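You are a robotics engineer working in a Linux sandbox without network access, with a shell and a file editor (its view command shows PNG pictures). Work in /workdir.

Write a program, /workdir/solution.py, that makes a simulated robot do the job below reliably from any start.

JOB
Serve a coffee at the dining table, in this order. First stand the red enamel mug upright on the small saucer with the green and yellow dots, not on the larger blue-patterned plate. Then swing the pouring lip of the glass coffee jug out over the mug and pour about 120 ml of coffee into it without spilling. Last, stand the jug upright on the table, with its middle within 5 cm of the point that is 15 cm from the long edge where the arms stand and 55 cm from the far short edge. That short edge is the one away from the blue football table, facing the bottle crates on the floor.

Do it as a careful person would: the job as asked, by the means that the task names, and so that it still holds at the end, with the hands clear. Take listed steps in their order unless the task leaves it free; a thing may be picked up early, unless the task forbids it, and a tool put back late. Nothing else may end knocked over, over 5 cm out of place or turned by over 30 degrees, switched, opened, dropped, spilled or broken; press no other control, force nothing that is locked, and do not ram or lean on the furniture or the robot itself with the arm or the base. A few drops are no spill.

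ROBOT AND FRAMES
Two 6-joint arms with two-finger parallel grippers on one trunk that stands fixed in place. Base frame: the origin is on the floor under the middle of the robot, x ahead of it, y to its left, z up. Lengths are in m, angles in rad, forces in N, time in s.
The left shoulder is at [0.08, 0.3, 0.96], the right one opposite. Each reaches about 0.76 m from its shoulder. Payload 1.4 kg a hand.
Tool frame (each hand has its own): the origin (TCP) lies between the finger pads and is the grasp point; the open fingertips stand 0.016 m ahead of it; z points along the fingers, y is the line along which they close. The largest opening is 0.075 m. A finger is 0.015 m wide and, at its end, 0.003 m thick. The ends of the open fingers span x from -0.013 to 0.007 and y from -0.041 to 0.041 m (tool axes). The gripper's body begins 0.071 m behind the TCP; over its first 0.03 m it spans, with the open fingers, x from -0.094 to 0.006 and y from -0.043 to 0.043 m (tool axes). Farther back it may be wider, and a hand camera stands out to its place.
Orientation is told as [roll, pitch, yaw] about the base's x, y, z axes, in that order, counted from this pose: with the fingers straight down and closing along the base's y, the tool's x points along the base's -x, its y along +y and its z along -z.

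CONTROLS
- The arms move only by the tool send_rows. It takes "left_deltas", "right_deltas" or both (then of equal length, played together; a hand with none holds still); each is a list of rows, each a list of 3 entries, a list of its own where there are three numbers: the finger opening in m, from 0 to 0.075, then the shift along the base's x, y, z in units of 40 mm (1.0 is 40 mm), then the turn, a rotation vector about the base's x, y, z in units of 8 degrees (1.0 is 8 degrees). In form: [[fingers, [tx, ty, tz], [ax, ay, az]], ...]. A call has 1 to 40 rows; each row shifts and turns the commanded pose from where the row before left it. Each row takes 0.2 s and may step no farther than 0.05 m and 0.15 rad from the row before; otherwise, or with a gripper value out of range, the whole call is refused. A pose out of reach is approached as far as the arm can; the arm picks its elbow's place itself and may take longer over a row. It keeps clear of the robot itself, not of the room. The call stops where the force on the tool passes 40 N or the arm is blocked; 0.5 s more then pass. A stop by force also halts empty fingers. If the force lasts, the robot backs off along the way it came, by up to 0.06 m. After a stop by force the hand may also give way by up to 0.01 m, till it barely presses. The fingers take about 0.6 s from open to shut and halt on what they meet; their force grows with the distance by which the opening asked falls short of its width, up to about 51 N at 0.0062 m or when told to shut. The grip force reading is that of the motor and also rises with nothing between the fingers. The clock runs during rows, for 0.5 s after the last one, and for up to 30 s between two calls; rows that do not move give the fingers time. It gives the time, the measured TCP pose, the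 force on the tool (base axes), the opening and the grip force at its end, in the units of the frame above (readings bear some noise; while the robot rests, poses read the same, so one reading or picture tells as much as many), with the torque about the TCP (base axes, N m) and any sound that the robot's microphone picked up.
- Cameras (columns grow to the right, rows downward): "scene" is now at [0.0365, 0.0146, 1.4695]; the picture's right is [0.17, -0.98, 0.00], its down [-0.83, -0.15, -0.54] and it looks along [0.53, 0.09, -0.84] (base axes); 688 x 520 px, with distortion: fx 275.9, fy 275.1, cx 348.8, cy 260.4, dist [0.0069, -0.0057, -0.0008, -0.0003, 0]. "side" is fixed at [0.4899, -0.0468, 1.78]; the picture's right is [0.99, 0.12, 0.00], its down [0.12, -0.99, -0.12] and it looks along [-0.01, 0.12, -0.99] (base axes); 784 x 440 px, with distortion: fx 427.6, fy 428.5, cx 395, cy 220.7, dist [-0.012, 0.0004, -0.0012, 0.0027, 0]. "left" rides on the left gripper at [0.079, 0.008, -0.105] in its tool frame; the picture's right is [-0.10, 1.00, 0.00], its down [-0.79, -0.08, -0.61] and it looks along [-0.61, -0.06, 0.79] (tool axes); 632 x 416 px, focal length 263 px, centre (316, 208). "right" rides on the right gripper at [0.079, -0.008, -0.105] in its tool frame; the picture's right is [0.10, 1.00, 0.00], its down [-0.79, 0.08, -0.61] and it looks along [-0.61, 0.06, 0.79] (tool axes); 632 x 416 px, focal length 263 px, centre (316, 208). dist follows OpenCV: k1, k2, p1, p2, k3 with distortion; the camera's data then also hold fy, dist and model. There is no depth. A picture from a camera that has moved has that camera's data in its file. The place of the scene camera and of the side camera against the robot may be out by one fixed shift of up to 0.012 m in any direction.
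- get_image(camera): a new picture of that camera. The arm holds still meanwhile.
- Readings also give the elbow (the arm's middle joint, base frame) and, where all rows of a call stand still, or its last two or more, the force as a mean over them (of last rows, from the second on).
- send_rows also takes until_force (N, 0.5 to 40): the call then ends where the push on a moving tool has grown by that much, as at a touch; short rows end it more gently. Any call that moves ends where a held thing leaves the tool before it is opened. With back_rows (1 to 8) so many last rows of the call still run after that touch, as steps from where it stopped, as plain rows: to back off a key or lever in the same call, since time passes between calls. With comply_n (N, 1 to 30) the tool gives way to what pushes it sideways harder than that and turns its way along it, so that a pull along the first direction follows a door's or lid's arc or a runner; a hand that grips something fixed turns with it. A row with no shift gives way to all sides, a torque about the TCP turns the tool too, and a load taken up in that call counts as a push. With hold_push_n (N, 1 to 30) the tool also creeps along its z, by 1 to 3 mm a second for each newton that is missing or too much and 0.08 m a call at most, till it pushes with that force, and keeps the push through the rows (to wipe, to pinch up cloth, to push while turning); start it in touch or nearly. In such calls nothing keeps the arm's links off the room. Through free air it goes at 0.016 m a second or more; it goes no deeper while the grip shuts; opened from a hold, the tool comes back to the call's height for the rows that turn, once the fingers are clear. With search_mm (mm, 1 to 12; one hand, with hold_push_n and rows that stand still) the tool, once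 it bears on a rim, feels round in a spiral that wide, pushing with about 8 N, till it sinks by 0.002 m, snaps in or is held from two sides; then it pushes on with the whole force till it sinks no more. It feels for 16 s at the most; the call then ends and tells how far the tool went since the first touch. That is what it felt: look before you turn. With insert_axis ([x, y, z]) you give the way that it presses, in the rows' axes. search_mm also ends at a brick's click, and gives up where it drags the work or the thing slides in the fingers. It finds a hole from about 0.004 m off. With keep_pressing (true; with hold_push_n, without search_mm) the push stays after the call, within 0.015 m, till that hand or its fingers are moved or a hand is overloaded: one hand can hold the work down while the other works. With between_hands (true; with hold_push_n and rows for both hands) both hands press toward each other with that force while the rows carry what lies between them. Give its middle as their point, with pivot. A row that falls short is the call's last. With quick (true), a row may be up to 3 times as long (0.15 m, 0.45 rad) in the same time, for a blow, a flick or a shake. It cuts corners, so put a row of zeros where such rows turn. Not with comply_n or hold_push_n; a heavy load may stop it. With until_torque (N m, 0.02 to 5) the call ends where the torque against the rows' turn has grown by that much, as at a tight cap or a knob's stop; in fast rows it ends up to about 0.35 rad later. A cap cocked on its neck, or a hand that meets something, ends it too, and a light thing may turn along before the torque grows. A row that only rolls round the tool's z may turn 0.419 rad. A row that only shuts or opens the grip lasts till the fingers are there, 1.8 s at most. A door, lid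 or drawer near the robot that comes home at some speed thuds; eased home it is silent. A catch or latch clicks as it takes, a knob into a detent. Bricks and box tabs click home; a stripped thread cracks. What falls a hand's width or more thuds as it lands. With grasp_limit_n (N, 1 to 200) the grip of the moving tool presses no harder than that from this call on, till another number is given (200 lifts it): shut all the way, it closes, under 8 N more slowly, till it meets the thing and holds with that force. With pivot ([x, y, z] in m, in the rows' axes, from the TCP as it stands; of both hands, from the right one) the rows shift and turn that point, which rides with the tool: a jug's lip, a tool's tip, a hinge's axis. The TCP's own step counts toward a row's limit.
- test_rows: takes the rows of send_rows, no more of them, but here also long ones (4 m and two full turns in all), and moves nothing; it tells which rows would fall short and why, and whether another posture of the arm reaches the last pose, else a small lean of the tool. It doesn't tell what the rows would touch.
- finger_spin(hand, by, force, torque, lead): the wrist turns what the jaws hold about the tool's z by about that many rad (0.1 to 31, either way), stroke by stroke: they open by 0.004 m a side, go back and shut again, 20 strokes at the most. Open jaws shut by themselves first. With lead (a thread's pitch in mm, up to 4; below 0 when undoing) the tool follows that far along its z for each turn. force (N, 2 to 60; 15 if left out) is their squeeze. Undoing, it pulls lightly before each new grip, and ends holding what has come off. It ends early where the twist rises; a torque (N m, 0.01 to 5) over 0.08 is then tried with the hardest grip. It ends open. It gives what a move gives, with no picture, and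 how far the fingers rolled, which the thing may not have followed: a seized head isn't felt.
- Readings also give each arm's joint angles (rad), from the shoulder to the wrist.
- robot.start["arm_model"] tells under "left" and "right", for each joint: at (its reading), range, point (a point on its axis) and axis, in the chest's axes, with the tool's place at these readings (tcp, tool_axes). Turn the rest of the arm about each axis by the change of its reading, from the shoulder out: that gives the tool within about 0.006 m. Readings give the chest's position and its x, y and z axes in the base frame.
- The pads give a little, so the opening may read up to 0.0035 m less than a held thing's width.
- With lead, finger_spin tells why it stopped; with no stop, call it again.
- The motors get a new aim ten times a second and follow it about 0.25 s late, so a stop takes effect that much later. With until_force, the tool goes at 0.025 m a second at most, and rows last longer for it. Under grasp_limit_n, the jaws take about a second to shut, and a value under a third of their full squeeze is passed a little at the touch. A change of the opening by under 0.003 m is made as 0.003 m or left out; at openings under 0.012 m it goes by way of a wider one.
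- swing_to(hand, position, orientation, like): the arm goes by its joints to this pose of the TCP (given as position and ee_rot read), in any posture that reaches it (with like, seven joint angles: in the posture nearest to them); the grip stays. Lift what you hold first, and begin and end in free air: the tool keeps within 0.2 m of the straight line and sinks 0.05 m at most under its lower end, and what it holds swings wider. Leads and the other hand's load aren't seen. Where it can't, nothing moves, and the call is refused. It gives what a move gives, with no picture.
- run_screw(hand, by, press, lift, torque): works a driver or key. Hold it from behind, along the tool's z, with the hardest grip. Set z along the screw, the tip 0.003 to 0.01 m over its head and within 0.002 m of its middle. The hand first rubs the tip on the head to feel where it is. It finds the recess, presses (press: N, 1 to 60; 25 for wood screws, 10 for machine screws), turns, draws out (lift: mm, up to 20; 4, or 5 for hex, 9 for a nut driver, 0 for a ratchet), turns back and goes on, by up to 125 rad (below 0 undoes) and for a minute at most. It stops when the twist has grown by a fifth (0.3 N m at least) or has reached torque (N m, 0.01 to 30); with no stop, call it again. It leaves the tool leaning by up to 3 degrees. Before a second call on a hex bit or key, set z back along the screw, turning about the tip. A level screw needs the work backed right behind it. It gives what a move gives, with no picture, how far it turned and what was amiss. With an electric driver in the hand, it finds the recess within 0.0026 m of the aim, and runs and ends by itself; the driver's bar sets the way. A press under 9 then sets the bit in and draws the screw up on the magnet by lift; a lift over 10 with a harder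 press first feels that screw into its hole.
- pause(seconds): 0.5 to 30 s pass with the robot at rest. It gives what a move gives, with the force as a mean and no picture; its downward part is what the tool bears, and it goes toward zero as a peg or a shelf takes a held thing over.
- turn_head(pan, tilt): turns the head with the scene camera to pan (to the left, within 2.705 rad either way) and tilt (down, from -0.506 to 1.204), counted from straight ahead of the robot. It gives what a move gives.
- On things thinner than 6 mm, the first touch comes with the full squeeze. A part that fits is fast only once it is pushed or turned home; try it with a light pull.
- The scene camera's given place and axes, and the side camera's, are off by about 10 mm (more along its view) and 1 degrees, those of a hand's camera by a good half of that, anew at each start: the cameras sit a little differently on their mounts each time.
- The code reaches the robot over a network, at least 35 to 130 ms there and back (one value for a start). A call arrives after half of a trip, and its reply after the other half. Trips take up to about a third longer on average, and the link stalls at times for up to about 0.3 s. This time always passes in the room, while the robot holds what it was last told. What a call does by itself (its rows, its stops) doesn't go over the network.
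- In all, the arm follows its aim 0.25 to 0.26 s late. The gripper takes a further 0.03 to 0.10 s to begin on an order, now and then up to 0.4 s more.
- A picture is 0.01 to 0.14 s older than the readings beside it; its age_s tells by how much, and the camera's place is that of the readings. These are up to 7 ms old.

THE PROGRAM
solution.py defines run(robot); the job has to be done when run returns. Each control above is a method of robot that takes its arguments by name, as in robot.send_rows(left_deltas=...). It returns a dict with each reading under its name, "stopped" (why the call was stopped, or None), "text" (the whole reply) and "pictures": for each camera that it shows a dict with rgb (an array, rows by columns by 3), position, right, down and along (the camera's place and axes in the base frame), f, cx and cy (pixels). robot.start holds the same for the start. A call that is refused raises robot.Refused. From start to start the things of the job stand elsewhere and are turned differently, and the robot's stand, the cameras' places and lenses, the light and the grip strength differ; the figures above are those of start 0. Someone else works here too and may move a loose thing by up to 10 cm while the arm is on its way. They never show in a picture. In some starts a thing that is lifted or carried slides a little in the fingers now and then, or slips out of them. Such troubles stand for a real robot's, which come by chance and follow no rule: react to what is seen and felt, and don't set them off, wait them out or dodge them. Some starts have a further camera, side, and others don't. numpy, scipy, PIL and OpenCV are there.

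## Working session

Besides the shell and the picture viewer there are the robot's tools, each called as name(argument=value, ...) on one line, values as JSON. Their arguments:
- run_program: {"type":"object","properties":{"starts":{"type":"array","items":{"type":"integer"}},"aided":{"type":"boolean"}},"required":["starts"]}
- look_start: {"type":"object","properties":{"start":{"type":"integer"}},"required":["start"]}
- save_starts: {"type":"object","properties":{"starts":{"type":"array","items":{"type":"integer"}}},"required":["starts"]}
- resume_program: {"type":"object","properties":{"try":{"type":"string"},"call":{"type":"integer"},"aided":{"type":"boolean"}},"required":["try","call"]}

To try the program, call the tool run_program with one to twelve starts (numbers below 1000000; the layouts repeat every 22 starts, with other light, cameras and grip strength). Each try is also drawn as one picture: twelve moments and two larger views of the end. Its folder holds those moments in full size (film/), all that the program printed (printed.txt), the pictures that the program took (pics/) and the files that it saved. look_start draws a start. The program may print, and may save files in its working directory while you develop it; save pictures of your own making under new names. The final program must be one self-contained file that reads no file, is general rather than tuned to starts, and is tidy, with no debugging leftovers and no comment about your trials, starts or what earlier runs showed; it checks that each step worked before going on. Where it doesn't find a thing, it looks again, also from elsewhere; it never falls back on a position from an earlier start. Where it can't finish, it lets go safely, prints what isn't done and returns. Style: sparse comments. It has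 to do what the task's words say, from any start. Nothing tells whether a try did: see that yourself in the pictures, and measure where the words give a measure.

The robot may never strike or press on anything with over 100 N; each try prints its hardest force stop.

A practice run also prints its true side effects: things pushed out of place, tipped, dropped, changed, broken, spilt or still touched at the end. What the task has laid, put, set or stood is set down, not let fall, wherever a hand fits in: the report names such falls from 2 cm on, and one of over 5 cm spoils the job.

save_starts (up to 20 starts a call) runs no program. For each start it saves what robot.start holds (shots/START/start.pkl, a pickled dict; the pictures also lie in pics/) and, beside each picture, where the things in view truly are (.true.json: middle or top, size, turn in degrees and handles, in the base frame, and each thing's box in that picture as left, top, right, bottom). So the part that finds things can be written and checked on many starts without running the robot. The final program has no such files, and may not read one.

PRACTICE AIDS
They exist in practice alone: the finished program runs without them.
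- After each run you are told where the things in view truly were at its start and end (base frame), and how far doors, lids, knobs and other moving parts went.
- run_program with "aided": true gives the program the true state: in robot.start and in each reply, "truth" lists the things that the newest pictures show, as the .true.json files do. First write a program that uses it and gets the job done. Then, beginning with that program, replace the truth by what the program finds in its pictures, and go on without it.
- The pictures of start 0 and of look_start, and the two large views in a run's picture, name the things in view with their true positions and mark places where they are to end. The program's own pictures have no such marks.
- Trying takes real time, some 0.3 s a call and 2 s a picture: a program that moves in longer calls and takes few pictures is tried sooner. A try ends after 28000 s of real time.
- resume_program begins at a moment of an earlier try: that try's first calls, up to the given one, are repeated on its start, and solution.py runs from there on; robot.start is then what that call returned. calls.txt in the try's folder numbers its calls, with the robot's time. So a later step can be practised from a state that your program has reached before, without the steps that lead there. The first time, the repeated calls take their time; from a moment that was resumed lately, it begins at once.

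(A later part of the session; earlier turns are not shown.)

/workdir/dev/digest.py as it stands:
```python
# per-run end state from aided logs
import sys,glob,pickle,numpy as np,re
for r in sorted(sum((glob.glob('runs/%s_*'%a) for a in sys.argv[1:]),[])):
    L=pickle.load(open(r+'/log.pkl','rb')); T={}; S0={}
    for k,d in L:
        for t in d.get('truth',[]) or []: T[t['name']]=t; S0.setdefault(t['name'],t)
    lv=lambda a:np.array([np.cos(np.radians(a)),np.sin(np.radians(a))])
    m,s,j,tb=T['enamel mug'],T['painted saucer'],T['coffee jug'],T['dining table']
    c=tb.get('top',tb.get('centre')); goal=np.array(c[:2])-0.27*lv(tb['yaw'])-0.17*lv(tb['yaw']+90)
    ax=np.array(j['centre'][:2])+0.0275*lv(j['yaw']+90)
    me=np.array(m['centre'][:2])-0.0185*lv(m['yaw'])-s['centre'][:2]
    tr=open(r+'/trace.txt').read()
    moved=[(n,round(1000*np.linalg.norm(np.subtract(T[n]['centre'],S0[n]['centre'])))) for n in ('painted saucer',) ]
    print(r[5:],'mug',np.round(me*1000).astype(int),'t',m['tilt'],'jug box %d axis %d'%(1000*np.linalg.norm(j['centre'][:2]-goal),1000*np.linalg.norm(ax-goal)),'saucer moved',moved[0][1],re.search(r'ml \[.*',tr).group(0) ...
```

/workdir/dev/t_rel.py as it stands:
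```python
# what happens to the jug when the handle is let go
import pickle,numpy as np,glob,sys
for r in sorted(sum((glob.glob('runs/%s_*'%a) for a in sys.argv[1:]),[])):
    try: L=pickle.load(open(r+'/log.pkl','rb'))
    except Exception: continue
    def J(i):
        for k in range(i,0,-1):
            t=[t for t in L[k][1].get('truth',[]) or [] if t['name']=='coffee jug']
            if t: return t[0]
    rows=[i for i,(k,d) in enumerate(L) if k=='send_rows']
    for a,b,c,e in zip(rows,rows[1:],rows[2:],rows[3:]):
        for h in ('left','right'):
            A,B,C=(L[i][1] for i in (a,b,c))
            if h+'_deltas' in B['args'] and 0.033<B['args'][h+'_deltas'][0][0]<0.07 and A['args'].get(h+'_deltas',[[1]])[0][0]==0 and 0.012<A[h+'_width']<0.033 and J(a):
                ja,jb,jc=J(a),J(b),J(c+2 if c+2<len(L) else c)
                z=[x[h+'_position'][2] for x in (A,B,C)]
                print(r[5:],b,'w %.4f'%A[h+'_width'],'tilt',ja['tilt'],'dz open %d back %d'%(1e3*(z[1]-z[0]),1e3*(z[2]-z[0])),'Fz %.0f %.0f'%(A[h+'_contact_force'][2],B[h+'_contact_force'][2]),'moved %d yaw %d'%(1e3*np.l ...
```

run_program(starts=[109,122,123,124,125,126,127,128,129,130,131,132], aided=true)

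```text
start 109: the program ran to its end; ended at 229 s after 118 calls; force stops 0; side effects: none; picture: runs/073_start109/film.png
truly, at the start (base frame, m): enamel mug middle [0.607, 0.286, 0.799], turned -71.0 degrees; painted saucer middle [0.546, 0.055, 0.772], turned -82.0 degrees; coffee jug middle [0.594, -0.184, 0.812], turned -28.0 degrees; dining table top [0.9, -0.05, 0.76], turned 0.0 degrees; four-six domino middle [0.623, -0.425, 0.765], turned 146.0 degrees; blank-one domino middle [0.628, -0.506, 0.765], turned -111.0 degrees; six-six domino middle [0.702, -0.414, 0.765], turned -169.0 degrees; one-three domino middle [0.71, -0.498, 0.765], turned 95.0 degrees; one-two domino middle [0.636, -0.586, 0.765], turned 72.0 degrees; green chilli sauce bottle middle [0.808, 0.28, 0.837], turned -90.0 degrees; blank-two domino middle [0.785, -0.418, 0.765], turned 143.0 degrees; blue-rimmed glass middle [0.725, 0.57, 0.818], turned 10.0 degrees; two-five domino middle [0.713, -0.583, 0.765], turned 116.0 degrees; two-six domino middle [0.625, -0.668, 0.765], turned 58.0 degrees
truly, at the end (base frame, m): enamel mug middle [0.559, 0.05, 0.807], turned -2.0 degrees; painted saucer middle [0.546, 0.055, 0.772], turned -82.0 degrees; coffee jug middle [0.644, -0.221, 0.812], turned 39.0 degrees; dining table top [0.9, -0.05, 0.76], turned 0.0 degrees
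[118] END cpu 37 ml [0, 75] 115

start 122: the program ran to its end; ended at 187 s after 96 calls; force stops 0; side effects: none; picture: runs/073_start122/film.png
truly, at the start (base frame, m): enamel mug middle [0.588, 0.334, 0.799], turned -110.0 degrees; painted saucer middle [0.555, 0.06, 0.772], turned -23.0 degrees; coffee jug middle [0.689, -0.202, 0.812], turned -91.0 degrees; dining table top [0.85, -0.15, 0.76], turned 0.0 degrees; four-six domino middle [0.573, -0.525, 0.765], turned 146.0 degrees; six-six domino middle [0.652, -0.514, 0.765], turned -169.0 degrees; blue-rimmed glass middle [0.675, 0.47, 0.818], turned 10.0 degrees; blank-one domino middle [0.578, -0.606, 0.765], turned -111.0 degrees; one-three domino middle [0.66, -0.598, 0.765], turned 95.0 degrees; blank-two domino middle [0.735, -0.518, 0.765], turned 143.0 degrees; one-two domino middle [0.586, -0.686, 0.765], turned 72.0 degrees
truly, at the end (base frame, m): enamel mug middle [0.531, 0.052, 0.807], turned -172.0 degrees; painted saucer middle [0.555, 0.06, 0.772], turned -23.0 degrees; coffee jug middle [0.56, -0.333, 0.812], turned -80.0 degrees; dining table top [0.85, -0.15, 0.76], turned 0.0 degrees; four-six domino middle [0.573, -0.525, 0.765], turned 146.0 degrees; blank-one domino middle [0.578, -0.606, 0.765], turned -111.0 degrees
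[96] END cpu 31 ml [0, 63] 120

start 123: the program ran to its end; ended at 206 s after 106 calls; force stops 0; side effects: none; picture: runs/073_start123/film.png
truly, at the start (base frame, m): enamel mug middle [0.509, 0.337, 0.799], turned 127.0 degrees; painted saucer middle [0.53, -0.01, 0.772], turned -85.0 degrees; coffee jug middle [0.525, -0.331, 0.812], turned 30.0 degrees; dining table top [0.85, -0.2, 0.76], turned 0.0 degrees; four-six domino middle [0.573, -0.575, 0.765], turned 146.0 degrees; blue-rimmed glass middle [0.675, 0.42, 0.818], turned 10.0 degrees; six-six domino middle [0.652, -0.564, 0.765], turned -169.0 degrees; blank-one domino middle [0.578, -0.656, 0.765], turned -111.0 degrees; blank-two domino middle [0.735, -0.568, 0.765], turned 143.0 degrees; one-three domino middle [0.66, -0.648, 0.765], turned 95.0 degrees
truly, at the end (base frame, m): enamel mug middle [0.511, -0.005, 0.807], turned 145.0 degrees; painted saucer middle [0.53, -0.01, 0.772], turned -85.0 degrees; coffee jug middle [0.588, -0.38, 0.812], turned 1.0 degrees; dining table top [0.85, -0.2, 0.76], turned 0.0 degrees; four-six domino middle [0.573, -0.575, 0.765], turned 146.0 degrees
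[15] the mug has been moved
[106] END cpu 38 ml [0, 44] 119

start 124: the program ran to its end; ended at 199 s after 101 calls; force stops 0; side effects: none; picture: runs/073_start124/film.png
truly, at the start (base frame, m): enamel mug middle [0.662, 0.3, 0.799], turned -28.0 degrees; painted saucer middle [0.54, 0.077, 0.772], turned -91.0 degrees; coffee jug middle [0.672, -0.138, 0.812], turned -86.0 degrees; dining table top [0.9, 0.05, 0.76], turned 0.0 degrees; four-six domino middle [0.623, -0.325, 0.765], turned 146.0 degrees; six-six domino middle [0.702, -0.314, 0.765], turned -169.0 degrees; one-three domino middle [0.71, -0.398, 0.765], turned 95.0 degrees; two-six domino middle [0.625, -0.568, 0.765], turned 58.0 degrees; blank-two domino middle [0.785, -0.318, 0.765], turned 143.0 degrees; three-four domino middle [0.786, -0.4, 0.765], turned 100.0 degrees; two-two domino middle [0.716, -0.577, 0.765], turned -17.0 degrees
truly, at the end (base frame, m): enamel mug middle [0.553, 0.066, 0.807], turned -9.0 degrees; painted saucer middle [0.54, 0.077, 0.772], turned -91.0 degrees; coffee jug middle [0.647, -0.13, 0.812], turned 19.0 degrees; dining table top [0.9, 0.05, 0.76], turned 0.0 degrees
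[101] END cpu 34 ml [0, 82] 125

start 125: the program ran to its end; ended at 191 s after 100 calls; force stops 0; side effects: none; picture: runs/073_start125/film.png
truly, at the start (base frame, m): enamel mug middle [0.561, 0.198, 0.799], turned 27.0 degrees; painted saucer middle [0.552, 0.021, 0.772], turned -105.0 degrees; coffee jug middle [0.617, -0.304, 0.812], turned -105.0 degrees; dining table top [0.9, -0.15, 0.76], turned 0.0 degrees; four-six domino middle [0.623, -0.525, 0.765], turned 146.0 degrees; blue-rimmed glass middle [0.725, 0.47, 0.818], turned 10.0 degrees; six-six domino middle [0.702, -0.514, 0.765], turned -169.0 degrees; blank-one domino middle [0.628, -0.606, 0.765], turned -111.0 degrees; green chilli sauce bottle middle [0.784, 0.18, 0.837], turned -90.0 degrees; one-three domino middle [0.71, -0.598, 0.765], turned 95.0 degrees
truly, at the end (base frame, m): enamel mug middle [0.566, 0.022, 0.807], turned 21.0 degrees; painted saucer middle [0.552, 0.021, 0.772], turned -105.0 degrees; coffee jug middle [0.601, -0.327, 0.812], turned -77.0 degrees; dining table top [0.9, -0.15, 0.76], turned 0.0 degrees
[100] END cpu 30 ml [0, 57] 122

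start 126: the program ran to its end; ended at 190 s after 94 calls; force stops 0; side effects: none; picture: runs/073_start126/film.png
truly, at the start (base frame, m): enamel mug middle [0.551, 0.201, 0.799], turned 127.0 degrees; painted saucer middle [0.559, -0.03, 0.772], turned 180.0 degrees; coffee jug middle [0.592, -0.32, 0.812], turned -178.0 degrees; dining table top [0.9, -0.15, 0.76], turned 0.0 degrees; four-six domino middle [0.623, -0.525, 0.765], turned 146.0 degrees; blue-rimmed glass middle [0.725, 0.47, 0.818], turned 10.0 degrees; six-six domino middle [0.702, -0.514, 0.765], turned -169.0 degrees; blank-one domino middle [0.628, -0.606, 0.765], turned -111.0 degrees; one-three domino middle [0.71, -0.598, 0.765], turned 95.0 degrees
truly, at the end (base frame, m): enamel mug middle [0.54, -0.036, 0.807], turned 179.0 degrees; painted saucer middle [0.559, -0.03, 0.772], turned 180.0 degrees; coffee jug middle [0.618, -0.34, 0.812], turned -1.0 degrees; dining table top [0.9, -0.15, 0.76], turned 0.0 degrees
[94] END cpu 32 ml [0, 66] 128

start 127: the program ran to its end; ended at 216 s after 112 calls; force stops 0; side effects: none; picture: runs/073_start127/film.png
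truly, at the start (base frame, m): enamel mug middle [0.6, 0.158, 0.799], turned -132.0 degrees; painted saucer middle [0.527, -0.032, 0.772], turned -119.0 degrees; coffee jug middle [0.501, -0.272, 0.812], turned 103.0 degrees; dining table top [0.85, -0.2, 0.76], turned 0.0 degrees; blue-rimmed glass middle [0.675, 0.42, 0.818], turned 10.0 degrees; four-six domino middle [0.573, -0.575, 0.765], turned 146.0 degrees; six-six domino middle [0.652, -0.564, 0.765], turned -169.0 degrees; green chilli sauce bottle middle [0.747, 0.13, 0.837], turned -90.0 degrees; palm basket middle [0.747, -0.1, 0.796], turned 0.0 degrees; tostada middle [0.747, -0.1, 0.783], turned 180.0 degrees; tostada middle [0.747, -0.1, 0.779], turned 0.0 degrees; tostada middle [0.747, -0.1, 0.775], turned 36.0 degrees; tostada middle [0.747, -0.1, 0.771], turned -144.0 degrees; blank-one domino middle [0.578, -0.656, 0.765], turned -111.0 degrees; tostada middle [0.747, -0.1, 0.767], turned 144.0 degrees; blank-two domino middle [0.735, -0.568, 0.765], turned 143.0 degrees
truly, at the end (base frame, m): enamel mug middle [0.508, -0.031, 0.807], turned -161.0 degrees; painted saucer middle [0.527, -0.032, 0.772], turned -119.0 degrees; coffee jug middle [0.575, -0.377, 0.812], turned 9.0 degrees; four-six domino middle [0.573, -0.575, 0.765], turned 146.0 degrees
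[30] the left arm stopped: stopped in row 23 (left hand): the held thing left the tool; the commanded pose is now the measured one
[112] END cpu 36 ml [0, 67] 121

start 128: the program ran to its end; ended at 197 s after 103 calls; force stops 0; side effects: none; picture: runs/073_start128/film.png
truly, at the start (base frame, m): enamel mug middle [0.639, 0.245, 0.799], turned -7.0 degrees; painted saucer middle [0.532, -0.026, 0.772], turned -122.0 degrees; coffee jug middle [0.517, -0.297, 0.812], turned -99.0 degrees; four-six domino middle [0.573, -0.525, 0.765], turned 146.0 degrees; blue-rimmed glass middle [0.675, 0.47, 0.818], turned 10.0 degrees; six-six domino middle [0.652, -0.514, 0.765], turned -169.0 degrees; blank-one domino middle [0.578, -0.606, 0.765], turned -111.0 degrees; one-three domino middle [0.66, -0.598, 0.765], turned 95.0 degrees; green chilli sauce bottle middle [0.791, 0.18, 0.837], turned -90.0 degrees; blank-two domino middle [0.735, -0.518, 0.765], turned 143.0 degrees; one-two domino middle [0.586, -0.686, 0.765], turned 72.0 degrees
truly, at the end (base frame, m): enamel mug middle [0.545, -0.034, 0.807], turned -2.0 degrees; painted saucer middle [0.532, -0.026, 0.772], turned -122.0 degrees; coffee jug middle [0.589, -0.322, 0.812], turned 24.0 degrees; dining table top [0.85, -0.15, 0.76], turned 0.0 degrees; four-six domino middle [0.573, -0.525, 0.765], turned 146.0 degrees; blank-one domino middle [0.578, -0.606, 0.765], turned -111.0 degrees
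[103] END cpu 32 ml [0, 55] 127

start 129: the program ran to its end; ended at 150 s after 74 calls; force stops 0; side effects: none; picture: runs/073_start129/film.png
truly, at the start (base frame, m): enamel mug middle [0.585, 0.147, 0.799], turned -97.0 degrees; painted saucer middle [0.459, -0.161, 0.772], turned -123.0 degrees; coffee jug middle [0.57, -0.466, 0.812], turned -3.0 degrees; dining table top [0.8, -0.35, 0.76], turned 0.0 degrees; blue-rimmed glass middle [0.625, 0.27, 0.818], turned 10.0 degrees; palm basket middle [0.8, -0.195, 0.796], turned 0.0 degrees; tostada middle [0.8, -0.195, 0.783], turned -180.0 degrees; tostada middle [0.8, -0.195, 0.779], turned 0.0 degrees; tostada middle [0.8, -0.195, 0.771], turned -144.0 degrees
truly, at the end (base frame, m): enamel mug middle [0.438, -0.168, 0.807], turned -178.0 degrees; painted saucer middle [0.459, -0.161, 0.772], turned -123.0 degrees; coffee jug middle [0.526, -0.528, 0.812], turned -9.0 degrees; dining table top [0.8, -0.35, 0.76], turned 0.0 degrees
[74] END cpu 24 ml [0, 69] 122

start 130: the program ran to its end; ended at 289 s after 134 calls; force stops 0; side effects: none; picture: runs/073_start130/film.png
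truly, at the start (base frame, m): enamel mug middle [0.522, -0.006, 0.799], turned -1.0 degrees; painted saucer middle [0.486, -0.161, 0.772], turned 69.0 degrees; coffee jug middle [0.467, -0.447, 0.812], turned 173.0 degrees; dining table top [0.8, -0.2, 0.76], turned 0.0 degrees; blue-rimmed glass middle [0.625, 0.42, 0.818], turned 10.0 degrees; four-six domino middle [0.523, -0.575, 0.765], turned 146.0 degrees; six-six domino middle [0.602, -0.564, 0.765], turned -169.0 degrees; blank-one domino middle [0.528, -0.656, 0.765], turned -111.0 degrees; blank-two domino middle [0.685, -0.568, 0.765], turned 143.0 degrees; citronella candle middle [0.8, 0.25, 0.802], turned 0.0 degrees; palm basket middle [0.8, -0.239, 0.796], turned 0.0 degrees; tostada middle [0.8, -0.239, 0.783], turned -180.0 degrees; tostada middle [0.8, -0.239, 0.779], turned 0.0 degrees; one-three domino middle [0.61, -0.648, 0.765], turned 95.0 degrees
truly, at the end (base frame, m): enamel mug middle [0.5, -0.168, 0.807], turned -8.0 degrees; painted saucer middle [0.486, -0.161, 0.772], turned 69.0 degrees; coffee jug middle [0.534, -0.38, 0.812], turned 1.0 degrees; dining table top [0.8, -0.2, 0.76], turned 0.0 degrees; four-six domino middle [0.523, -0.575, 0.765], turned 146.0 degrees; blank-one domino middle [0.528, -0.656, 0.765], turned -111.0 degrees
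[97] the load has slipped in the right hand
[134] END cpu 44 ml [0, 71] 125

start 131: the program ran to its end; ended at 226 s after 121 calls; force stops 0; side effects: none; picture: runs/073_start131/film.png
truly, at the start (base frame, m): enamel mug middle [0.607, 0.286, 0.799], turned -71.0 degrees; painted saucer middle [0.546, 0.055, 0.772], turned -82.0 degrees; coffee jug middle [0.594, -0.184, 0.812], turned -28.0 degrees; dining table top [0.9, -0.05, 0.76], turned 0.0 degrees; four-six domino middle [0.623, -0.425, 0.765], turned 146.0 degrees; blank-one domino middle [0.628, -0.506, 0.765], turned -111.0 degrees; six-six domino middle [0.702, -0.414, 0.765], turned -169.0 degrees; one-two domino middle [0.636, -0.586, 0.765], turned 72.0 degrees; green chilli sauce bottle middle [0.808, 0.28, 0.837], turned -90.0 degrees; blank-two domino middle [0.785, -0.418, 0.765], turned 143.0 degrees; blue-rimmed glass middle [0.725, 0.57, 0.818], turned 10.0 degrees; two-five domino middle [0.713, -0.583, 0.765], turned 116.0 degrees; two-six domino middle [0.625, -0.668, 0.765], turned 58.0 degrees
truly, at the end (base frame, m): enamel mug middle [0.558, 0.054, 0.807], turned -6.0 degrees; painted saucer middle [0.546, 0.055, 0.772], turned -82.0 degrees; coffee jug middle [0.637, -0.222, 0.812], turned 24.0 degrees; dining table top [0.9, -0.05, 0.76], turned 0.0 degrees
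[121] END cpu 38 ml [0, 53] 126

start 132: the program ran to its end; ended at 162 s after 85 calls; force stops 0; side effects: none; picture: runs/073_start132/film.png
truly, at the start (base frame, m): enamel mug middle [0.479, 0.267, 0.799], turned -42.0 degrees; painted saucer middle [0.509, 0.034, 0.772], turned -30.0 degrees; coffee jug middle [0.663, -0.167, 0.812], turned -56.0 degrees; dining table top [0.813, 0.177, 0.76], turned 45.0 degrees; green chilli sauce bottle middle [0.558, 0.388, 0.837], turned -45.0 degrees; citronella candle middle [0.495, 0.495, 0.802], turned 45.0 degrees; blue-rimmed glass middle [0.251, 0.491, 0.818], turned 55.0 degrees; palm basket middle [0.721, 0.226, 0.796], turned 45.0 degrees; tostada middle [0.721, 0.225, 0.783], turned -135.0 degrees; tostada middle [0.72, 0.225, 0.779], turned 45.0 degrees; tostada middle [0.721, 0.225, 0.775], turned 81.0 degrees; tostada middle [0.72, 0.226, 0.771], turned -99.0 degrees; tostada middle [0.721, 0.226, 0.767], turned -171.0 degrees
truly, at the end (base frame, m): enamel mug middle [0.519, 0.039, 0.807], turned 33.0 degrees; painted saucer middle [0.509, 0.034, 0.772], turned -30.0 degrees; coffee jug middle [0.733, -0.149, 0.812], turned -22.0 degrees; dining table top [0.813, 0.177, 0.76], turned 45.0 degrees; blue-rimmed glass middle [0.251, 0.491, 0.818], turned 55.0 degrees; citronella candle middle [0.495, 0.495, 0.802], turned 45.0 degrees; green chilli sauce bottle middle [0.558, 0.388, 0.837], turned -45.0 degrees; blue-rimmed glass middle [0.499, 0.739, 0.818], turned -136.0 degrees
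[19] the mug is not where it was expected
[85] END cpu 30 ml [0, 76] 115
```

```bash
cd /workdir; python3 dev/digest.py 073; python3 dev/t_rel.py 073; grep -h "rocked\|!!" runs/073_*/trace.txt | cut -c1-150
```

```text
073_start109 mug [-5 -4] t 0 jug box 14 axis 20 saucer moved 0 ml [0, 75] 115
073_start122 mug [-6 -5] t 0 jug box 23 axis 10 saucer moved 0 ml [0, 63] 120
073_start123 mug [-4 -6] t 0 jug box 12 axis 19 saucer moved 0 ml [0, 44] 119
073_start124 mug [-5 -8] t 0 jug box 19 axis 17 saucer moved 0 ml [0, 82] 125
073_start125 mug [-3 -6] t 0 jug box 29 axis 2 saucer moved 0 ml [0, 57] 122
073_start126 mug [-1 -6] t 0 jug box 23 axis 13 saucer moved 0 ml [0, 66] 128
073_start127 mug [-2  7] t 0 jug box 8 axis 22 saucer moved 0 ml [0, 67] 121
073_start128 mug [-5 -7] t 0 jug box 9 axis 23 saucer moved 0 ml [0, 55] 127
073_start129 mug [-3 -6] t 0 jug box 8 axis 19 saucer moved 0 ml [0, 69] 122
073_start130 mug [-4 -4] t 0 jug box 10 axis 17 saucer moved 0 ml [0, 71] 125
073_start131 mug [-6  1] t 0 jug box 7 axis 23 saucer moved 0 ml [0, 53] 126
073_start132 mug [-6 -5] t 0 jug box 17 axis 10 saucer moved 0 ml [0, 76] 115
073_start109 99 w 0.0143 tilt 9 dz open 2 back -11 Fz 3 2 moved 3 yaw -5
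073_start122 93 w 0.0145 tilt 1 dz open 2 back 3 Fz 0 2 moved 0 yaw 0
073_start123 103 w 0.0139 tilt 3 dz open 2 back 9 Fz 5 4 moved 1 yaw -1
073_start124 98 w 0.0146 tilt 2 dz open 1 back 1 Fz 3 -0 moved 0 yaw 0
073_start125 97 w 0.0148 tilt 1 dz open 0 back 8 Fz 1 -0 moved 0 yaw 0
073_start126 91 w 0.0151 tilt 1 dz open 0 back 7 Fz -1 -1 moved 1 yaw -1
073_start127 109 w 0.0143 tilt 1 dz open 1 back 5 Fz 3 1 moved 0 yaw 0
073_start128 100 w 0.0152 tilt 1 dz open 0 back 7 Fz 1 -0 moved 0 yaw 0
073_start129 71 w 0.0148 tilt 1 dz open 3 back 9 Fz 1 2 moved 1 yaw 0
073_start130 96 w 0.0250 tilt 13 dz open -11 back -25 Fz 7 3 moved 2 yaw -1
073_start130 131 w 0.0140 tilt 1 dz open 1 back 9 Fz 1 -0 moved 0 yaw 0
073_start131 98 w 0.0152 tilt 7 dz open 8 back -17 Fz 3 -0 moved 3 yaw -5
073_start132 82 w 0.0143 tilt 1 dz open 3 back 0 Fz 1 2 moved 1 yaw -2
[42 70s] rocked -2
[62 108s] rocked -2
[20 33s] rocked -2
[53 92s] rocked -2
[72 130s] rocked 4
[43 77s] rocked -2
[63 116s] rocked -2
[43 73s] rocked -2
[64 111s] rocked 2
[42 74s] rocked -2
[62 114s] rocked 4
[30 39s] !! [('stopp', 'stopped in row 23 (left hand): the held thing left the tool; the commanded pose is now the measured one')]
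[63 106s] rocked -2
[15 19s] rocked -2
[45 74s] rocked -6
[46 76s] rocked 2
[15 19s] rocked -2
```

```bash
cd /workdir; grep -v "  see\|  ml" runs/073_start130/trace.txt | cut -c1-200 | sed -n 8,40p
```

```text
[27 37s] carried left w 0.0075 err [ 2 -1 10] [-1. -1. -0.] gap 6 F [-5.6, 5.8, -1.5]
[39 63s] survey mug(0.485 -0.159 0.768 y-9 t0) saucer(0.475 -0.150 0.760 y0 t0) jug(0.458 -0.464 0.760 y-99 t0) goal [ 0.525 -0.354] depth 44.6
[39 63s] plan right cost 2.4 az 51 dip 7
[39 63s] shift jug right cost 13.3 dip 56 head 51 -> (0.566 -0.320 0.760 y116 t0) False
[52 84s] took jug right w 0.0055 off [-4 -1 -3] [1. 1. 1.] offset [  6 -12   1]
[55 97s] carried right w 0.0375 err [-1 -1 -9] [0. 1. 0.] gap 9 F [2.7, -0.1, -0.6]
[57 101s] survey mug(0.485 -0.159 0.768 y-9 t0) saucer(0.475 -0.149 0.760 y0 t0) jug(0.561 -0.324 0.760 y122 t0) goal [ 0.525 -0.354] depth 44.5
[57 101s] plan right cost 2.4 az 51 dip 7
[57 101s] shift jug right cost 1.5 dip 56 head 32 -> (0.621 -0.364 0.760 y90 t0) True
[73 125s] took jug right w 0.005 off [-1 -1 -1] [-1. -1. -1.] offset [ 1 -8 -4]
[76 136s] carried right w 0.0367 err [ 3  0 -7] [-0.  0. -0.] gap 7 F [5.6, 0.0, 0.3]
[78 139s] survey mug(0.485 -0.159 0.768 y-9 t0) saucer(0.474 -0.149 0.760 y0 t0) jug(0.611 -0.357 0.760 y84 t0) goal [ 0.525 -0.354] depth 44.8
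[78 139s] plan right cost 2.6 az 51 dip 7
[90 160s] took jug right w 0.015 off [ 4  1 -1] [ 0. -1. -2.] offset [  3 -16  -4]
[91 167s] carried right w 0.0257 err [4 1 8] [ 1. -1. -0.] gap 51 F [3.4, 0.3, -6.8]
[97 193s] carried right w 0.057 err [ 1  1 -7] [ 0.  1. -0.] gap 7 F [3.4, -1.2, -3.2]
[97 193s] >>> the load has slipped in the right hand
[99 199s] survey mug(0.485 -0.159 0.768 y-9 t0) saucer(0.474 -0.149 0.760 y0 t0) jug(0.618 -0.277 0.760 y99 t0) goal [ 0.525 -0.354] depth 44.3
[99 199s] plan right cost 2.5 az 51 dip 7
[111 219s] took jug right w 0.0152 off [ 3  2 -1] [ 1. -1. -1.] offset [  5 -16  -3]
[112 226s] carried right w 0.0143 err [4 1 7] [ 1. -1.  0.] gap 54 F [3.1, -0.2, -7.6]
[115 236s]   lip q0.49 [  1 -25 131] tilt 20.5 guess 24.2 true [  2 -20 131] tilt 23
[117 241s]   lip q0.57 [-6 -2 78] tilt 38.7 guess 39.5 true [-5  0 77] tilt 41
[119 243s]   lip q0.58 [-5 -1 73] tilt 39.6 guess 40.6 true [-6 -1 69] tilt 43
[119 243s] dose 75.0 had 0.0 onset 55.8 rest 43.6 felt 45.0 seen 39.6 true 43 w 0.0143 gap 36 az 51 slack 0.26
[121 248s]   lip q0.58 [-1  3 76] tilt 39.4 guess 39.6 true [-1  2 72] tilt 43
[123 252s]   lip q0.56 [ -9 -12  55] tilt 48.6 guess 46.0 true [-7 -8 55] tilt 50
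[125 254s]   lip q0.58 [ -6 -12  58] tilt 49.2 guess 48.6 true [-4 -6 60] tilt 50
[125 254s] dose 49.0 had 71.2 onset 63.0 rest 51.0 felt 51.7 seen 49.2 true 50 w 0.0143 gap 30 az 51 slack 0.24
[132 283s] carried right w 0.046 err [ 1  0 -3] [ 0.  0. -0.] gap 3 F [2.2, 1.0, -3.2]
[134 289s] survey mug(0.485 -0.159 0.768 y-9 t0) saucer(0.474 -0.149 0.760 y0 t0) jug(0.527 -0.343 0.760 y90 t0) goal [ 0.525 -0.354] depth 31.0
[134 289s] >>> END cpu 44 ml [0, 71] 125
```

run_program(starts=[133,134,135,136,137,138,139,140,141,142,143,144], aided=true)

```text
start 133: the program ran to its end; ended at 249 s after 138 calls; force stops 0; side effects: none; picture: runs/074_start133/film.png
truly, at the start (base frame, m): enamel mug middle [0.534, 0.272, 0.799], turned 64.0 degrees; painted saucer middle [0.551, 0.085, 0.772], turned -96.0 degrees; coffee jug middle [0.558, -0.121, 0.812], turned -1.0 degrees; dining table top [0.9, -0.05, 0.76], turned 0.0 degrees; blank-one domino middle [0.628, -0.506, 0.765], turned -111.0 degrees; six-six domino middle [0.702, -0.414, 0.765], turned -169.0 degrees; one-three domino middle [0.71, -0.498, 0.765], turned 95.0 degrees; green chilli sauce bottle middle [0.781, 0.28, 0.837], turned -90.0 degrees; one-two domino middle [0.636, -0.586, 0.765], turned 72.0 degrees; blank-two domino middle [0.785, -0.418, 0.765], turned 143.0 degrees; blue-rimmed glass middle [0.725, 0.57, 0.818], turned 10.0 degrees; two-five domino middle [0.713, -0.583, 0.765], turned 116.0 degrees
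truly, at the end (base frame, m): enamel mug middle [0.561, 0.08, 0.807], turned -1.0 degrees; painted saucer middle [0.551, 0.085, 0.772], turned -96.0 degrees; coffee jug middle [0.603, -0.214, 0.812], turned -68.0 degrees; dining table top [0.9, -0.05, 0.76], turned 0.0 degrees
[138] END cpu 44 ml [0, 29, 97, 110] 118

start 134: the program ran to its end; ended at 191 s after 99 calls; force stops 0; side effects: none; picture: runs/074_start134/film.png
truly, at the start (base frame, m): enamel mug middle [0.516, 0.253, 0.799], turned -177.0 degrees; painted saucer middle [0.576, -0.089, 0.772], turned -133.0 degrees; coffee jug middle [0.666, -0.274, 0.812], turned -89.0 degrees; dining table top [0.85, -0.15, 0.76], turned 0.0 degrees; four-six domino middle [0.573, -0.525, 0.765], turned 146.0 degrees; blue-rimmed glass middle [0.675, 0.47, 0.818], turned 10.0 degrees; six-six domino middle [0.652, -0.514, 0.765], turned -169.0 degrees; blank-one domino middle [0.578, -0.606, 0.765], turned -111.0 degrees; one-three domino middle [0.66, -0.598, 0.765], turned 95.0 degrees; blank-two domino middle [0.735, -0.518, 0.765], turned 143.0 degrees; one-two domino middle [0.586, -0.686, 0.765], turned 72.0 degrees
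truly, at the end (base frame, m): enamel mug middle [0.554, -0.091, 0.807], turned 173.0 degrees; painted saucer middle [0.576, -0.089, 0.772], turned -133.0 degrees; coffee jug middle [0.592, -0.322, 0.812], turned 23.0 degrees; dining table top [0.85, -0.15, 0.76], turned 0.0 degrees; four-six domino middle [0.573, -0.525, 0.765], turned 146.0 degrees; blank-one domino middle [0.578, -0.606, 0.765], turned -111.0 degrees
[99] END cpu 34 ml [0, 83] 123

start 135: the program ran to its end; ended at 218 s after 111 calls; force stops 0; side effects: none; picture: runs/074_start135/film.png
truly, at the start (base frame, m): enamel mug middle [0.653, 0.267, 0.799], turned 140.0 degrees; painted saucer middle [0.543, -0.04, 0.772], turned 166.0 degrees; coffee jug middle [0.5, -0.261, 0.812], turned -151.0 degrees; dining table top [0.85, -0.15, 0.76], turned 0.0 degrees; four-six domino middle [0.573, -0.525, 0.765], turned 146.0 degrees; blue-rimmed glass middle [0.675, 0.47, 0.818], turned 10.0 degrees; six-six domino middle [0.652, -0.514, 0.765], turned -169.0 degrees; blank-one domino middle [0.578, -0.606, 0.765], turned -111.0 degrees; one-three domino middle [0.66, -0.598, 0.765], turned 95.0 degrees; blank-two domino middle [0.735, -0.518, 0.765], turned 143.0 degrees; one-two domino middle [0.586, -0.686, 0.765], turned 72.0 degrees
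truly, at the end (base frame, m): enamel mug middle [0.523, -0.044, 0.807], turned 168.0 degrees; painted saucer middle [0.543, -0.04, 0.772], turned 167.0 degrees; coffee jug middle [0.573, -0.329, 0.812], turned -79.0 degrees; dining table top [0.85, -0.15, 0.76], turned 0.0 degrees; four-six domino middle [0.573, -0.525, 0.765], turned 146.0 degrees; blank-one domino middle [0.578, -0.606, 0.765], turned -111.0 degrees
[15] the mug has been moved
[111] END cpu 40 ml [0, 74] 121

start 136: the program ran to its end; ended at 204 s after 97 calls; force stops 0; side effects: none; picture: runs/074_start136/film.png
truly, at the start (base frame, m): enamel mug middle [0.631, 0.414, 0.799], turned -62.0 degrees; painted saucer middle [0.533, 0.186, 0.772], turned -159.0 degrees; coffee jug middle [0.682, -0.104, 0.812], turned 77.0 degrees; dining table top [0.85, 0.0, 0.76], turned 0.0 degrees; four-six domino middle [0.573, -0.375, 0.765], turned 146.0 degrees; blank-one domino middle [0.578, -0.456, 0.765], turned -111.0 degrees; six-six domino middle [0.652, -0.364, 0.765], turned -169.0 degrees; one-three domino middle [0.66, -0.448, 0.765], turned 95.0 degrees; one-two domino middle [0.586, -0.536, 0.765], turned 72.0 degrees; blank-two domino middle [0.735, -0.368, 0.765], turned 143.0 degrees; two-five domino middle [0.663, -0.533, 0.765], turned 116.0 degrees; two-six domino middle [0.575, -0.618, 0.765], turned 58.0 degrees; three-four domino middle [0.736, -0.45, 0.765], turned 100.0 degrees; blue-rimmed glass middle [0.675, 0.62, 0.818], turned 10.0 degrees; three-three domino middle [0.814, -0.367, 0.765], turned 149.0 degrees; two-two domino middle [0.666, -0.627, 0.765], turned -17.0 degrees
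truly, at the end (base frame, m): enamel mug middle [0.549, 0.175, 0.807], turned -18.0 degrees; painted saucer middle [0.533, 0.186, 0.772], turned -159.0 degrees; coffee jug middle [0.576, -0.15, 0.812], turned -149.0 degrees; dining table top [0.85, 0.0, 0.76], turned 0.0 degrees; blank-one domino middle [0.578, -0.456, 0.765], turned -111.0 degrees; four-six domino middle [0.573, -0.375, 0.765], turned 146.0 degrees; one-two domino middle [0.586, -0.536, 0.765], turned 72.0 degrees; two-six domino middle [0.575, -0.618, 0.765], turned 58.0 degrees
[97] END cpu 35 ml [0, 68] 126

start 137: the program ran to its end; ended at 219 s after 107 calls; force stops 0; side effects: none; picture: runs/074_start137/film.png
truly, at the start (base frame, m): enamel mug middle [0.539, 0.303, 0.799], turned -49.0 degrees; painted saucer middle [0.556, 0.112, 0.772], turned -117.0 degrees; coffee jug middle [0.627, -0.161, 0.812], turned 55.0 degrees; dining table top [0.9, -0.05, 0.76], turned 0.0 degrees; four-six domino middle [0.623, -0.425, 0.765], turned 146.0 degrees; blank-one domino middle [0.628, -0.506, 0.765], turned -111.0 degrees; six-six domino middle [0.702, -0.414, 0.765], turned -169.0 degrees; one-three domino middle [0.71, -0.498, 0.765], turned 95.0 degrees; one-two domino middle [0.636, -0.586, 0.765], turned 72.0 degrees; blank-two domino middle [0.785, -0.418, 0.765], turned 143.0 degrees; blue-rimmed glass middle [0.725, 0.57, 0.818], turned 10.0 degrees; two-five domino middle [0.713, -0.583, 0.765], turned 116.0 degrees; two-six domino middle [0.625, -0.668, 0.765], turned 58.0 degrees
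truly, at the end (base frame, m): enamel mug middle [0.567, 0.103, 0.807], turned -18.0 degrees; painted saucer middle [0.556, 0.112, 0.772], turned -117.0 degrees; coffee jug middle [0.618, -0.199, 0.812], turned 170.0 degrees; dining table top [0.9, -0.05, 0.76], turned 0.0 degrees
[19] the mug is not where it was expected
[107] END cpu 38 ml [0, 80] 126

start 138: the program ran to its end; ended at 241 s after 120 calls; force stops 0; side effects: none; picture: runs/074_start138/film.png
truly, at the start (base frame, m): enamel mug middle [0.62, 0.31, 0.799], turned 22.0 degrees; painted saucer middle [0.525, 0.087, 0.772], turned 150.0 degrees; coffee jug middle [0.556, -0.18, 0.812], turned 146.0 degrees; dining table top [0.85, -0.1, 0.76], turned 0.0 degrees; four-six domino middle [0.573, -0.475, 0.765], turned 146.0 degrees; six-six domino middle [0.652, -0.464, 0.765], turned -169.0 degrees; blank-one domino middle [0.578, -0.556, 0.765], turned -111.0 degrees; blue-rimmed glass middle [0.675, 0.52, 0.818], turned 10.0 degrees; one-three domino middle [0.66, -0.548, 0.765], turned 95.0 degrees; blank-two domino middle [0.735, -0.468, 0.765], turned 143.0 degrees; one-two domino middle [0.586, -0.636, 0.765], turned 72.0 degrees; three-four domino middle [0.736, -0.55, 0.765], turned 100.0 degrees; two-five domino middle [0.663, -0.633, 0.765], turned 116.0 degrees
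truly, at the end (base frame, m): enamel mug middle [0.536, 0.086, 0.807], turned 17.0 degrees; painted saucer middle [0.525, 0.087, 0.772], turned 150.0 degrees; coffee jug middle [0.586, -0.277, 0.812], turned 21.0 degrees; dining table top [0.85, -0.1, 0.76], turned 0.0 degrees; four-six domino middle [0.573, -0.475, 0.765], turned 146.0 degrees; blank-one domino middle [0.578, -0.556, 0.765], turned -111.0 degrees
[15] the mug has been moved
[120] END cpu 46 ml [0, 69] 118

start 139: the program ran to its end; ended at 233 s after 123 calls; force stops 0; side effects: none; picture: runs/074_start139/film.png
truly, at the start (base frame, m): enamel mug middle [0.528, 0.284, 0.799], turned -92.0 degrees; painted saucer middle [0.553, 0.043, 0.772], turned -14.0 degrees; coffee jug middle [0.616, -0.261, 0.812], turned -128.0 degrees; dining table top [0.9, -0.15, 0.76], turned 0.0 degrees; four-six domino middle [0.623, -0.525, 0.765], turned 146.0 degrees; blue-rimmed glass middle [0.725, 0.47, 0.818], turned 10.0 degrees; six-six domino middle [0.702, -0.514, 0.765], turned -169.0 degrees; blank-one domino middle [0.628, -0.606, 0.765], turned -111.0 degrees; green chilli sauce bottle middle [0.781, 0.18, 0.837], turned -90.0 degrees; one-three domino middle [0.71, -0.598, 0.765], turned 95.0 degrees
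truly, at the end (base frame, m): enamel mug middle [0.533, 0.033, 0.807], turned -171.0 degrees; painted saucer middle [0.553, 0.043, 0.772], turned -14.0 degrees; coffee jug middle [0.618, -0.335, 0.812], turned 19.0 degrees; dining table top [0.9, -0.15, 0.76], turned 0.0 degrees
[123] END cpu 43 ml [0, 60] 116

start 140: the program ran to its end; ended at 204 s after 109 calls; force stops 0; side effects: none; picture: runs/074_start140/film.png
truly, at the start (base frame, m): enamel mug middle [0.587, 0.212, 0.799], turned -11.0 degrees; painted saucer middle [0.563, -0.061, 0.772], turned -148.0 degrees; coffee jug middle [0.612, -0.357, 0.812], turned -116.0 degrees; dining table top [0.9, -0.15, 0.76], turned 0.0 degrees; four-six domino middle [0.623, -0.525, 0.765], turned 146.0 degrees; blue-rimmed glass middle [0.725, 0.47, 0.818], turned 10.0 degrees; six-six domino middle [0.702, -0.514, 0.765], turned -169.0 degrees; blank-one domino middle [0.628, -0.606, 0.765], turned -111.0 degrees; one-three domino middle [0.71, -0.598, 0.765], turned 95.0 degrees
truly, at the end (base frame, m): enamel mug middle [0.571, -0.064, 0.807], turned -7.0 degrees; painted saucer middle [0.563, -0.061, 0.772], turned -148.0 degrees; coffee jug middle [0.619, -0.322, 0.812], turned -67.0 degrees; dining table top [0.9, -0.15, 0.76], turned 0.0 degrees
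[15] the mug has been moved
[109] END cpu 39 ml [0, 75] 118

start 141: the program ran to its end; ended at 197 s after 95 calls; force stops 0; side effects: none; picture: runs/074_start141/film.png
truly, at the start (base frame, m): enamel mug middle [0.576, 0.41, 0.799], turned 51.0 degrees; painted saucer middle [0.564, 0.112, 0.772], turned 138.0 degrees; coffee jug middle [0.668, -0.151, 0.812], turned 46.0 degrees; dining table top [0.9, 0.05, 0.76], turned 0.0 degrees; four-six domino middle [0.623, -0.325, 0.765], turned 146.0 degrees; blank-one domino middle [0.628, -0.406, 0.765], turned -111.0 degrees; one-two domino middle [0.636, -0.486, 0.765], turned 72.0 degrees; six-six domino middle [0.702, -0.314, 0.765], turned -169.0 degrees; one-three domino middle [0.71, -0.398, 0.765], turned 95.0 degrees; two-six domino middle [0.625, -0.568, 0.765], turned 58.0 degrees; blank-two domino middle [0.785, -0.318, 0.765], turned 143.0 degrees; three-four domino middle [0.786, -0.4, 0.765], turned 100.0 degrees; two-two domino middle [0.716, -0.577, 0.765], turned -17.0 degrees
truly, at the end (base frame, m): enamel mug middle [0.576, 0.11, 0.807], turned 6.0 degrees; painted saucer middle [0.564, 0.112, 0.772], turned 138.0 degrees; coffee jug middle [0.637, -0.109, 0.812], turned -155.0 degrees; dining table top [0.9, 0.05, 0.76], turned 0.0 degrees
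[95] END cpu 32 ml [0, 69] 123

start 142: the program ran to its end; ended at 232 s after 119 calls; force stops 0; side effects: none; picture: runs/074_start142/film.png
truly, at the start (base frame, m): enamel mug middle [0.643, 0.286, 0.799], turned -29.0 degrees; painted saucer middle [0.544, 0.082, 0.772], turned 98.0 degrees; coffee jug middle [0.593, -0.212, 0.812], turned 74.0 degrees; four-six domino middle [0.623, -0.525, 0.765], turned 146.0 degrees; blue-rimmed glass middle [0.725, 0.47, 0.818], turned 10.0 degrees; six-six domino middle [0.702, -0.514, 0.765], turned -169.0 degrees; blank-one domino middle [0.628, -0.606, 0.765], turned -111.0 degrees; one-three domino middle [0.71, -0.598, 0.765], turned 95.0 degrees
truly, at the end (base frame, m): enamel mug middle [0.557, 0.068, 0.807], turned -10.0 degrees; painted saucer middle [0.544, 0.082, 0.772], turned 98.0 degrees; coffee jug middle [0.64, -0.336, 0.812], turned 18.0 degrees; dining table top [0.9, -0.15, 0.76], turned 0.0 degrees
[77] the right arm stopped: stopped in row 13 (right hand): the held thing left the tool; the commanded pose is now the measured one
[119] END cpu 40 ml [0, 56] 112

start 143: the program ran to its end; ended at 195 s after 94 calls; force stops 0; side effects: none; picture: runs/074_start143/film.png
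truly, at the start (base frame, m): enamel mug middle [0.478, 0.275, 0.799], turned -18.0 degrees; painted saucer middle [0.426, 0.092, 0.772], turned -125.0 degrees; coffee jug middle [0.622, -0.169, 0.812], turned 140.0 degrees; dining table top [0.742, 0.177, 0.76], turned 45.0 degrees; green chilli sauce bottle middle [0.558, 0.361, 0.837], turned -45.0 degrees; citronella candle middle [0.424, 0.495, 0.802], turned 45.0 degrees; blue-rimmed glass middle [0.18, 0.491, 0.818], turned 55.0 degrees; palm basket middle [0.721, 0.199, 0.796], turned 45.0 degrees; tostada middle [0.721, 0.198, 0.783], turned -135.0 degrees; tostada middle [0.72, 0.198, 0.779], turned 45.0 degrees; tostada middle [0.721, 0.199, 0.775], turned 81.0 degrees; tostada middle [0.72, 0.199, 0.771], turned -99.0 degrees; tostada middle [0.721, 0.199, 0.767], turned -171.0 degrees; painted plate middle [0.622, 0.651, 0.772], turned 120.0 degrees; four-six domino middle [0.812, -0.284, 0.765], turned -169.0 degrees; blue-rimmed glass middle [0.428, 0.739, 0.818], turned -136.0 degrees
truly, at the end (base frame, m): enamel mug middle [0.436, 0.096, 0.807], turned 40.0 degrees; painted saucer middle [0.426, 0.092, 0.772], turned -125.0 degrees; coffee jug middle [0.676, -0.146, 0.812], turned -19.0 degrees; dining table top [0.742, 0.177, 0.76], turned 45.0 degrees; blue-rimmed glass middle [0.18, 0.491, 0.818], turned 55.0 degrees; citronella candle middle [0.424, 0.495, 0.802], turned 45.0 degrees; blue-rimmed glass middle [0.428, 0.739, 0.818], turned -136.0 degrees; green chilli sauce bottle middle [0.558, 0.361, 0.837], turned -45.0 degrees
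[94] END cpu 32 ml [0, 76] 117

start 144: the program ran to its end; ended at 389 s after 217 calls; force stops 0; side effects: none; picture: runs/074_start144/film.png
truly, at the start (base frame, m): enamel mug middle [0.588, 0.334, 0.799], turned -110.0 degrees; painted saucer middle [0.555, 0.06, 0.772], turned -23.0 degrees; coffee jug middle [0.689, -0.202, 0.812], turned -91.0 degrees; dining table top [0.85, -0.15, 0.76], turned 0.0 degrees; four-six domino middle [0.573, -0.525, 0.765], turned 146.0 degrees; six-six domino middle [0.652, -0.514, 0.765], turned -169.0 degrees; blue-rimmed glass middle [0.675, 0.47, 0.818], turned 10.0 degrees; blank-one domino middle [0.578, -0.606, 0.765], turned -111.0 degrees; one-three domino middle [0.66, -0.598, 0.765], turned 95.0 degrees; blank-two domino middle [0.735, -0.518, 0.765], turned 143.0 degrees; one-two domino middle [0.586, -0.686, 0.765], turned 72.0 degrees
truly, at the end (base frame, m): enamel mug middle [0.536, 0.053, 0.807], turned -179.0 degrees; painted saucer middle [0.555, 0.06, 0.772], turned -23.0 degrees; coffee jug middle [0.566, -0.312, 0.812], turned -86.0 degrees; dining table top [0.85, -0.15, 0.76], turned 0.0 degrees; four-six domino middle [0.573, -0.525, 0.765], turned 146.0 degrees; blank-one domino middle [0.578, -0.606, 0.765], turned -111.0 degrees
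[57] the right arm stopped: stopped in row 12 (right hand): the held thing left the tool; the commanded pose is now the measured one
[77] the jug is not where it was expected
[96] the jug is not where it was expected
[193] the right arm stopped: stopped in row 10 (right hand): the held thing left the tool; the commanded pose is now the measured one
[217] END cpu 74 ml [0, 68] 120
```

```bash
cd /workdir; python3 dev/digest.py 074; cut -c1-200 runs/074_start144/trace.txt | sed -n '24,60p'
```

```text
074_start133 mug [-8 -5] t 0 jug box 27 axis 16 saucer moved 0 ml [0, 29, 97, 110] 118
074_start134 mug [-4 -4] t 0 jug box 12 axis 23 saucer moved 0 ml [0, 83] 123
074_start135 mug [-2 -8] t 0 jug box 11 axis 20 saucer moved 0 ml [0, 74] 121
074_start136 mug [-2 -5] t 0 jug box 20 axis 10 saucer moved 0 ml [0, 68] 126
074_start137 mug [-7 -3] t 0 jug box 24 axis 17 saucer moved 0 ml [0, 80] 126
074_start138 mug [-7 -6] t 0 jug box 9 axis 19 saucer moved 0 ml [0, 69] 118
074_start139 mug [-2 -7] t 0 jug box 19 axis 23 saucer moved 0 ml [0, 60] 116
074_start140 mug [-10  -1] t 0 jug box 11 axis 16 saucer moved 0 ml [0, 75] 118
074_start141 mug [-6 -4] t 0 jug box 13 axis 23 saucer moved 0 ml [0, 69] 123
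074_start142 mug [ -5 -11] t 0 jug box 18 axis 10 saucer moved 0 ml [0, 56] 112
074_start143 mug [-4 -8] t 0 jug box 12 axis 19 saucer moved 0 ml [0, 76] 117
074_start144 mug [-1 -7] t 0 jug box 16 axis 16 saucer moved 0 ml [0, 68] 120
[54 85s]   see jug q0.60 [1 0 1] y0 t2.6
[56 87s]   see jug q0.51 [-1  0  0] y3 t2.1
[56 87s] took jug right w 0.0076 off [3 4 2] [ 1. -2. -1.] offset [ -1 -17  -8]
[57 90s] !! [('stopp', 'stopped in row 12 (right hand): the held thing left the tool; the commanded pose is now the measured one')]
[57 90s] >>> the right arm stopped: stopped in row 12 (right hand): the held thing left the tool; the commanded pose is now the measured one
[61 98s] survey mug(0.560 0.064 0.768 y-177 t0) saucer(0.555 0.071 0.760 y-177 t0) jug(0.715 -0.208 0.760 y9 t0) goal [ 0.58  -0.301] depth 50.5
[61 98s] plan right cost 4.3 az 57 dip 0
[61 98s] shift jug right cost 5.1 dip 41 head 20 -> (0.714 -0.328 0.760 y20 t0) True
[63 107s]   see jug q0.54 [ -2 -11  -8] y2 t2.4
[63 107s] rocked -2
[67 112s]   see jug q0.44 [ 2 -4  1] y0 t2.2
[71 116s]   see jug q0.43 [2 4 1] y0 t1.4
[75 120s]   see jug q0.46 [ 1 -1  0] y0 t2.0
[77 123s]   see FAIL jug q0.19
[77 123s] >>> the jug is not where it was expected
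[81 131s] survey mug(0.560 0.065 0.768 y-177 t0) saucer(0.555 0.071 0.760 y-177 t0) jug(0.709 -0.210 0.760 y0 t0) goal [ 0.58  -0.301] depth 51.2
[81 131s] plan right cost 4.0 az 57 dip 0
[81 131s] shift jug right cost 6.6 dip 41 head 11 -> (0.709 -0.210 0.760 y30 t0) True
[83 139s]   see jug q0.54 [ -3 -13  -8] y1 t2.6
[83 139s] rocked -2
[87 145s]   see jug q0.49 [ 2 -4  0] y1 t2.9
[90 148s]   see jug q0.41 [2 1 1] y0 t2.1
[94 152s]   see jug q0.48 [1 1 1] y0 t2.2
[96 154s]   see FAIL jug q0.22
[96 154s] >>> the jug is not where it was expected
[100 162s] survey mug(0.560 0.064 0.768 y-177 t0) saucer(0.555 0.071 0.760 y-177 t0) jug(0.705 -0.212 0.760 y-9 t0) goal [ 0.58  -0.301] depth 49.8
[100 162s] plan right cost 3.9 az 57 dip 0
[100 162s] shift jug right cost 8.1 dip 41 head -20 -> (0.681 -0.340 0.760 y6 t0) False
[102 171s]   see jug q0.55 [ -8 -13  -9] y2 t3.5
[105 175s]   see jug q0.46 [ 1 -3  2] y1 t2.7
[109 179s]   see jug q0.53 [ 3  0 -1] y-1 t2.9
[113 183s]   see jug q0.54 [ 1 -1  0] y1 t3.1
[115 186s]   see jug q0.31 [-7  1  1] y0 t2.8
[115 186s] took jug right w 0.0092 off [8 3 0] [ 0.  0. -1.] offset [-10 -16  -7]
[118 196s] carried right w 0.0402 err [ 3 -2 -5] [-0.  0. -0.] gap 7 F [4.4, -1.1, -0.7]
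[120 200s] survey mug(0.560 0.065 0.768 y-177 t0) saucer(0.556 0.071 0.760 y-177 t0) jug(0.674 -0.342 0.760 y12 t0) goal [ 0.58  -0.301] depth 52.0
[120 200s] plan right cost 3.6 az 57 dip 0
```

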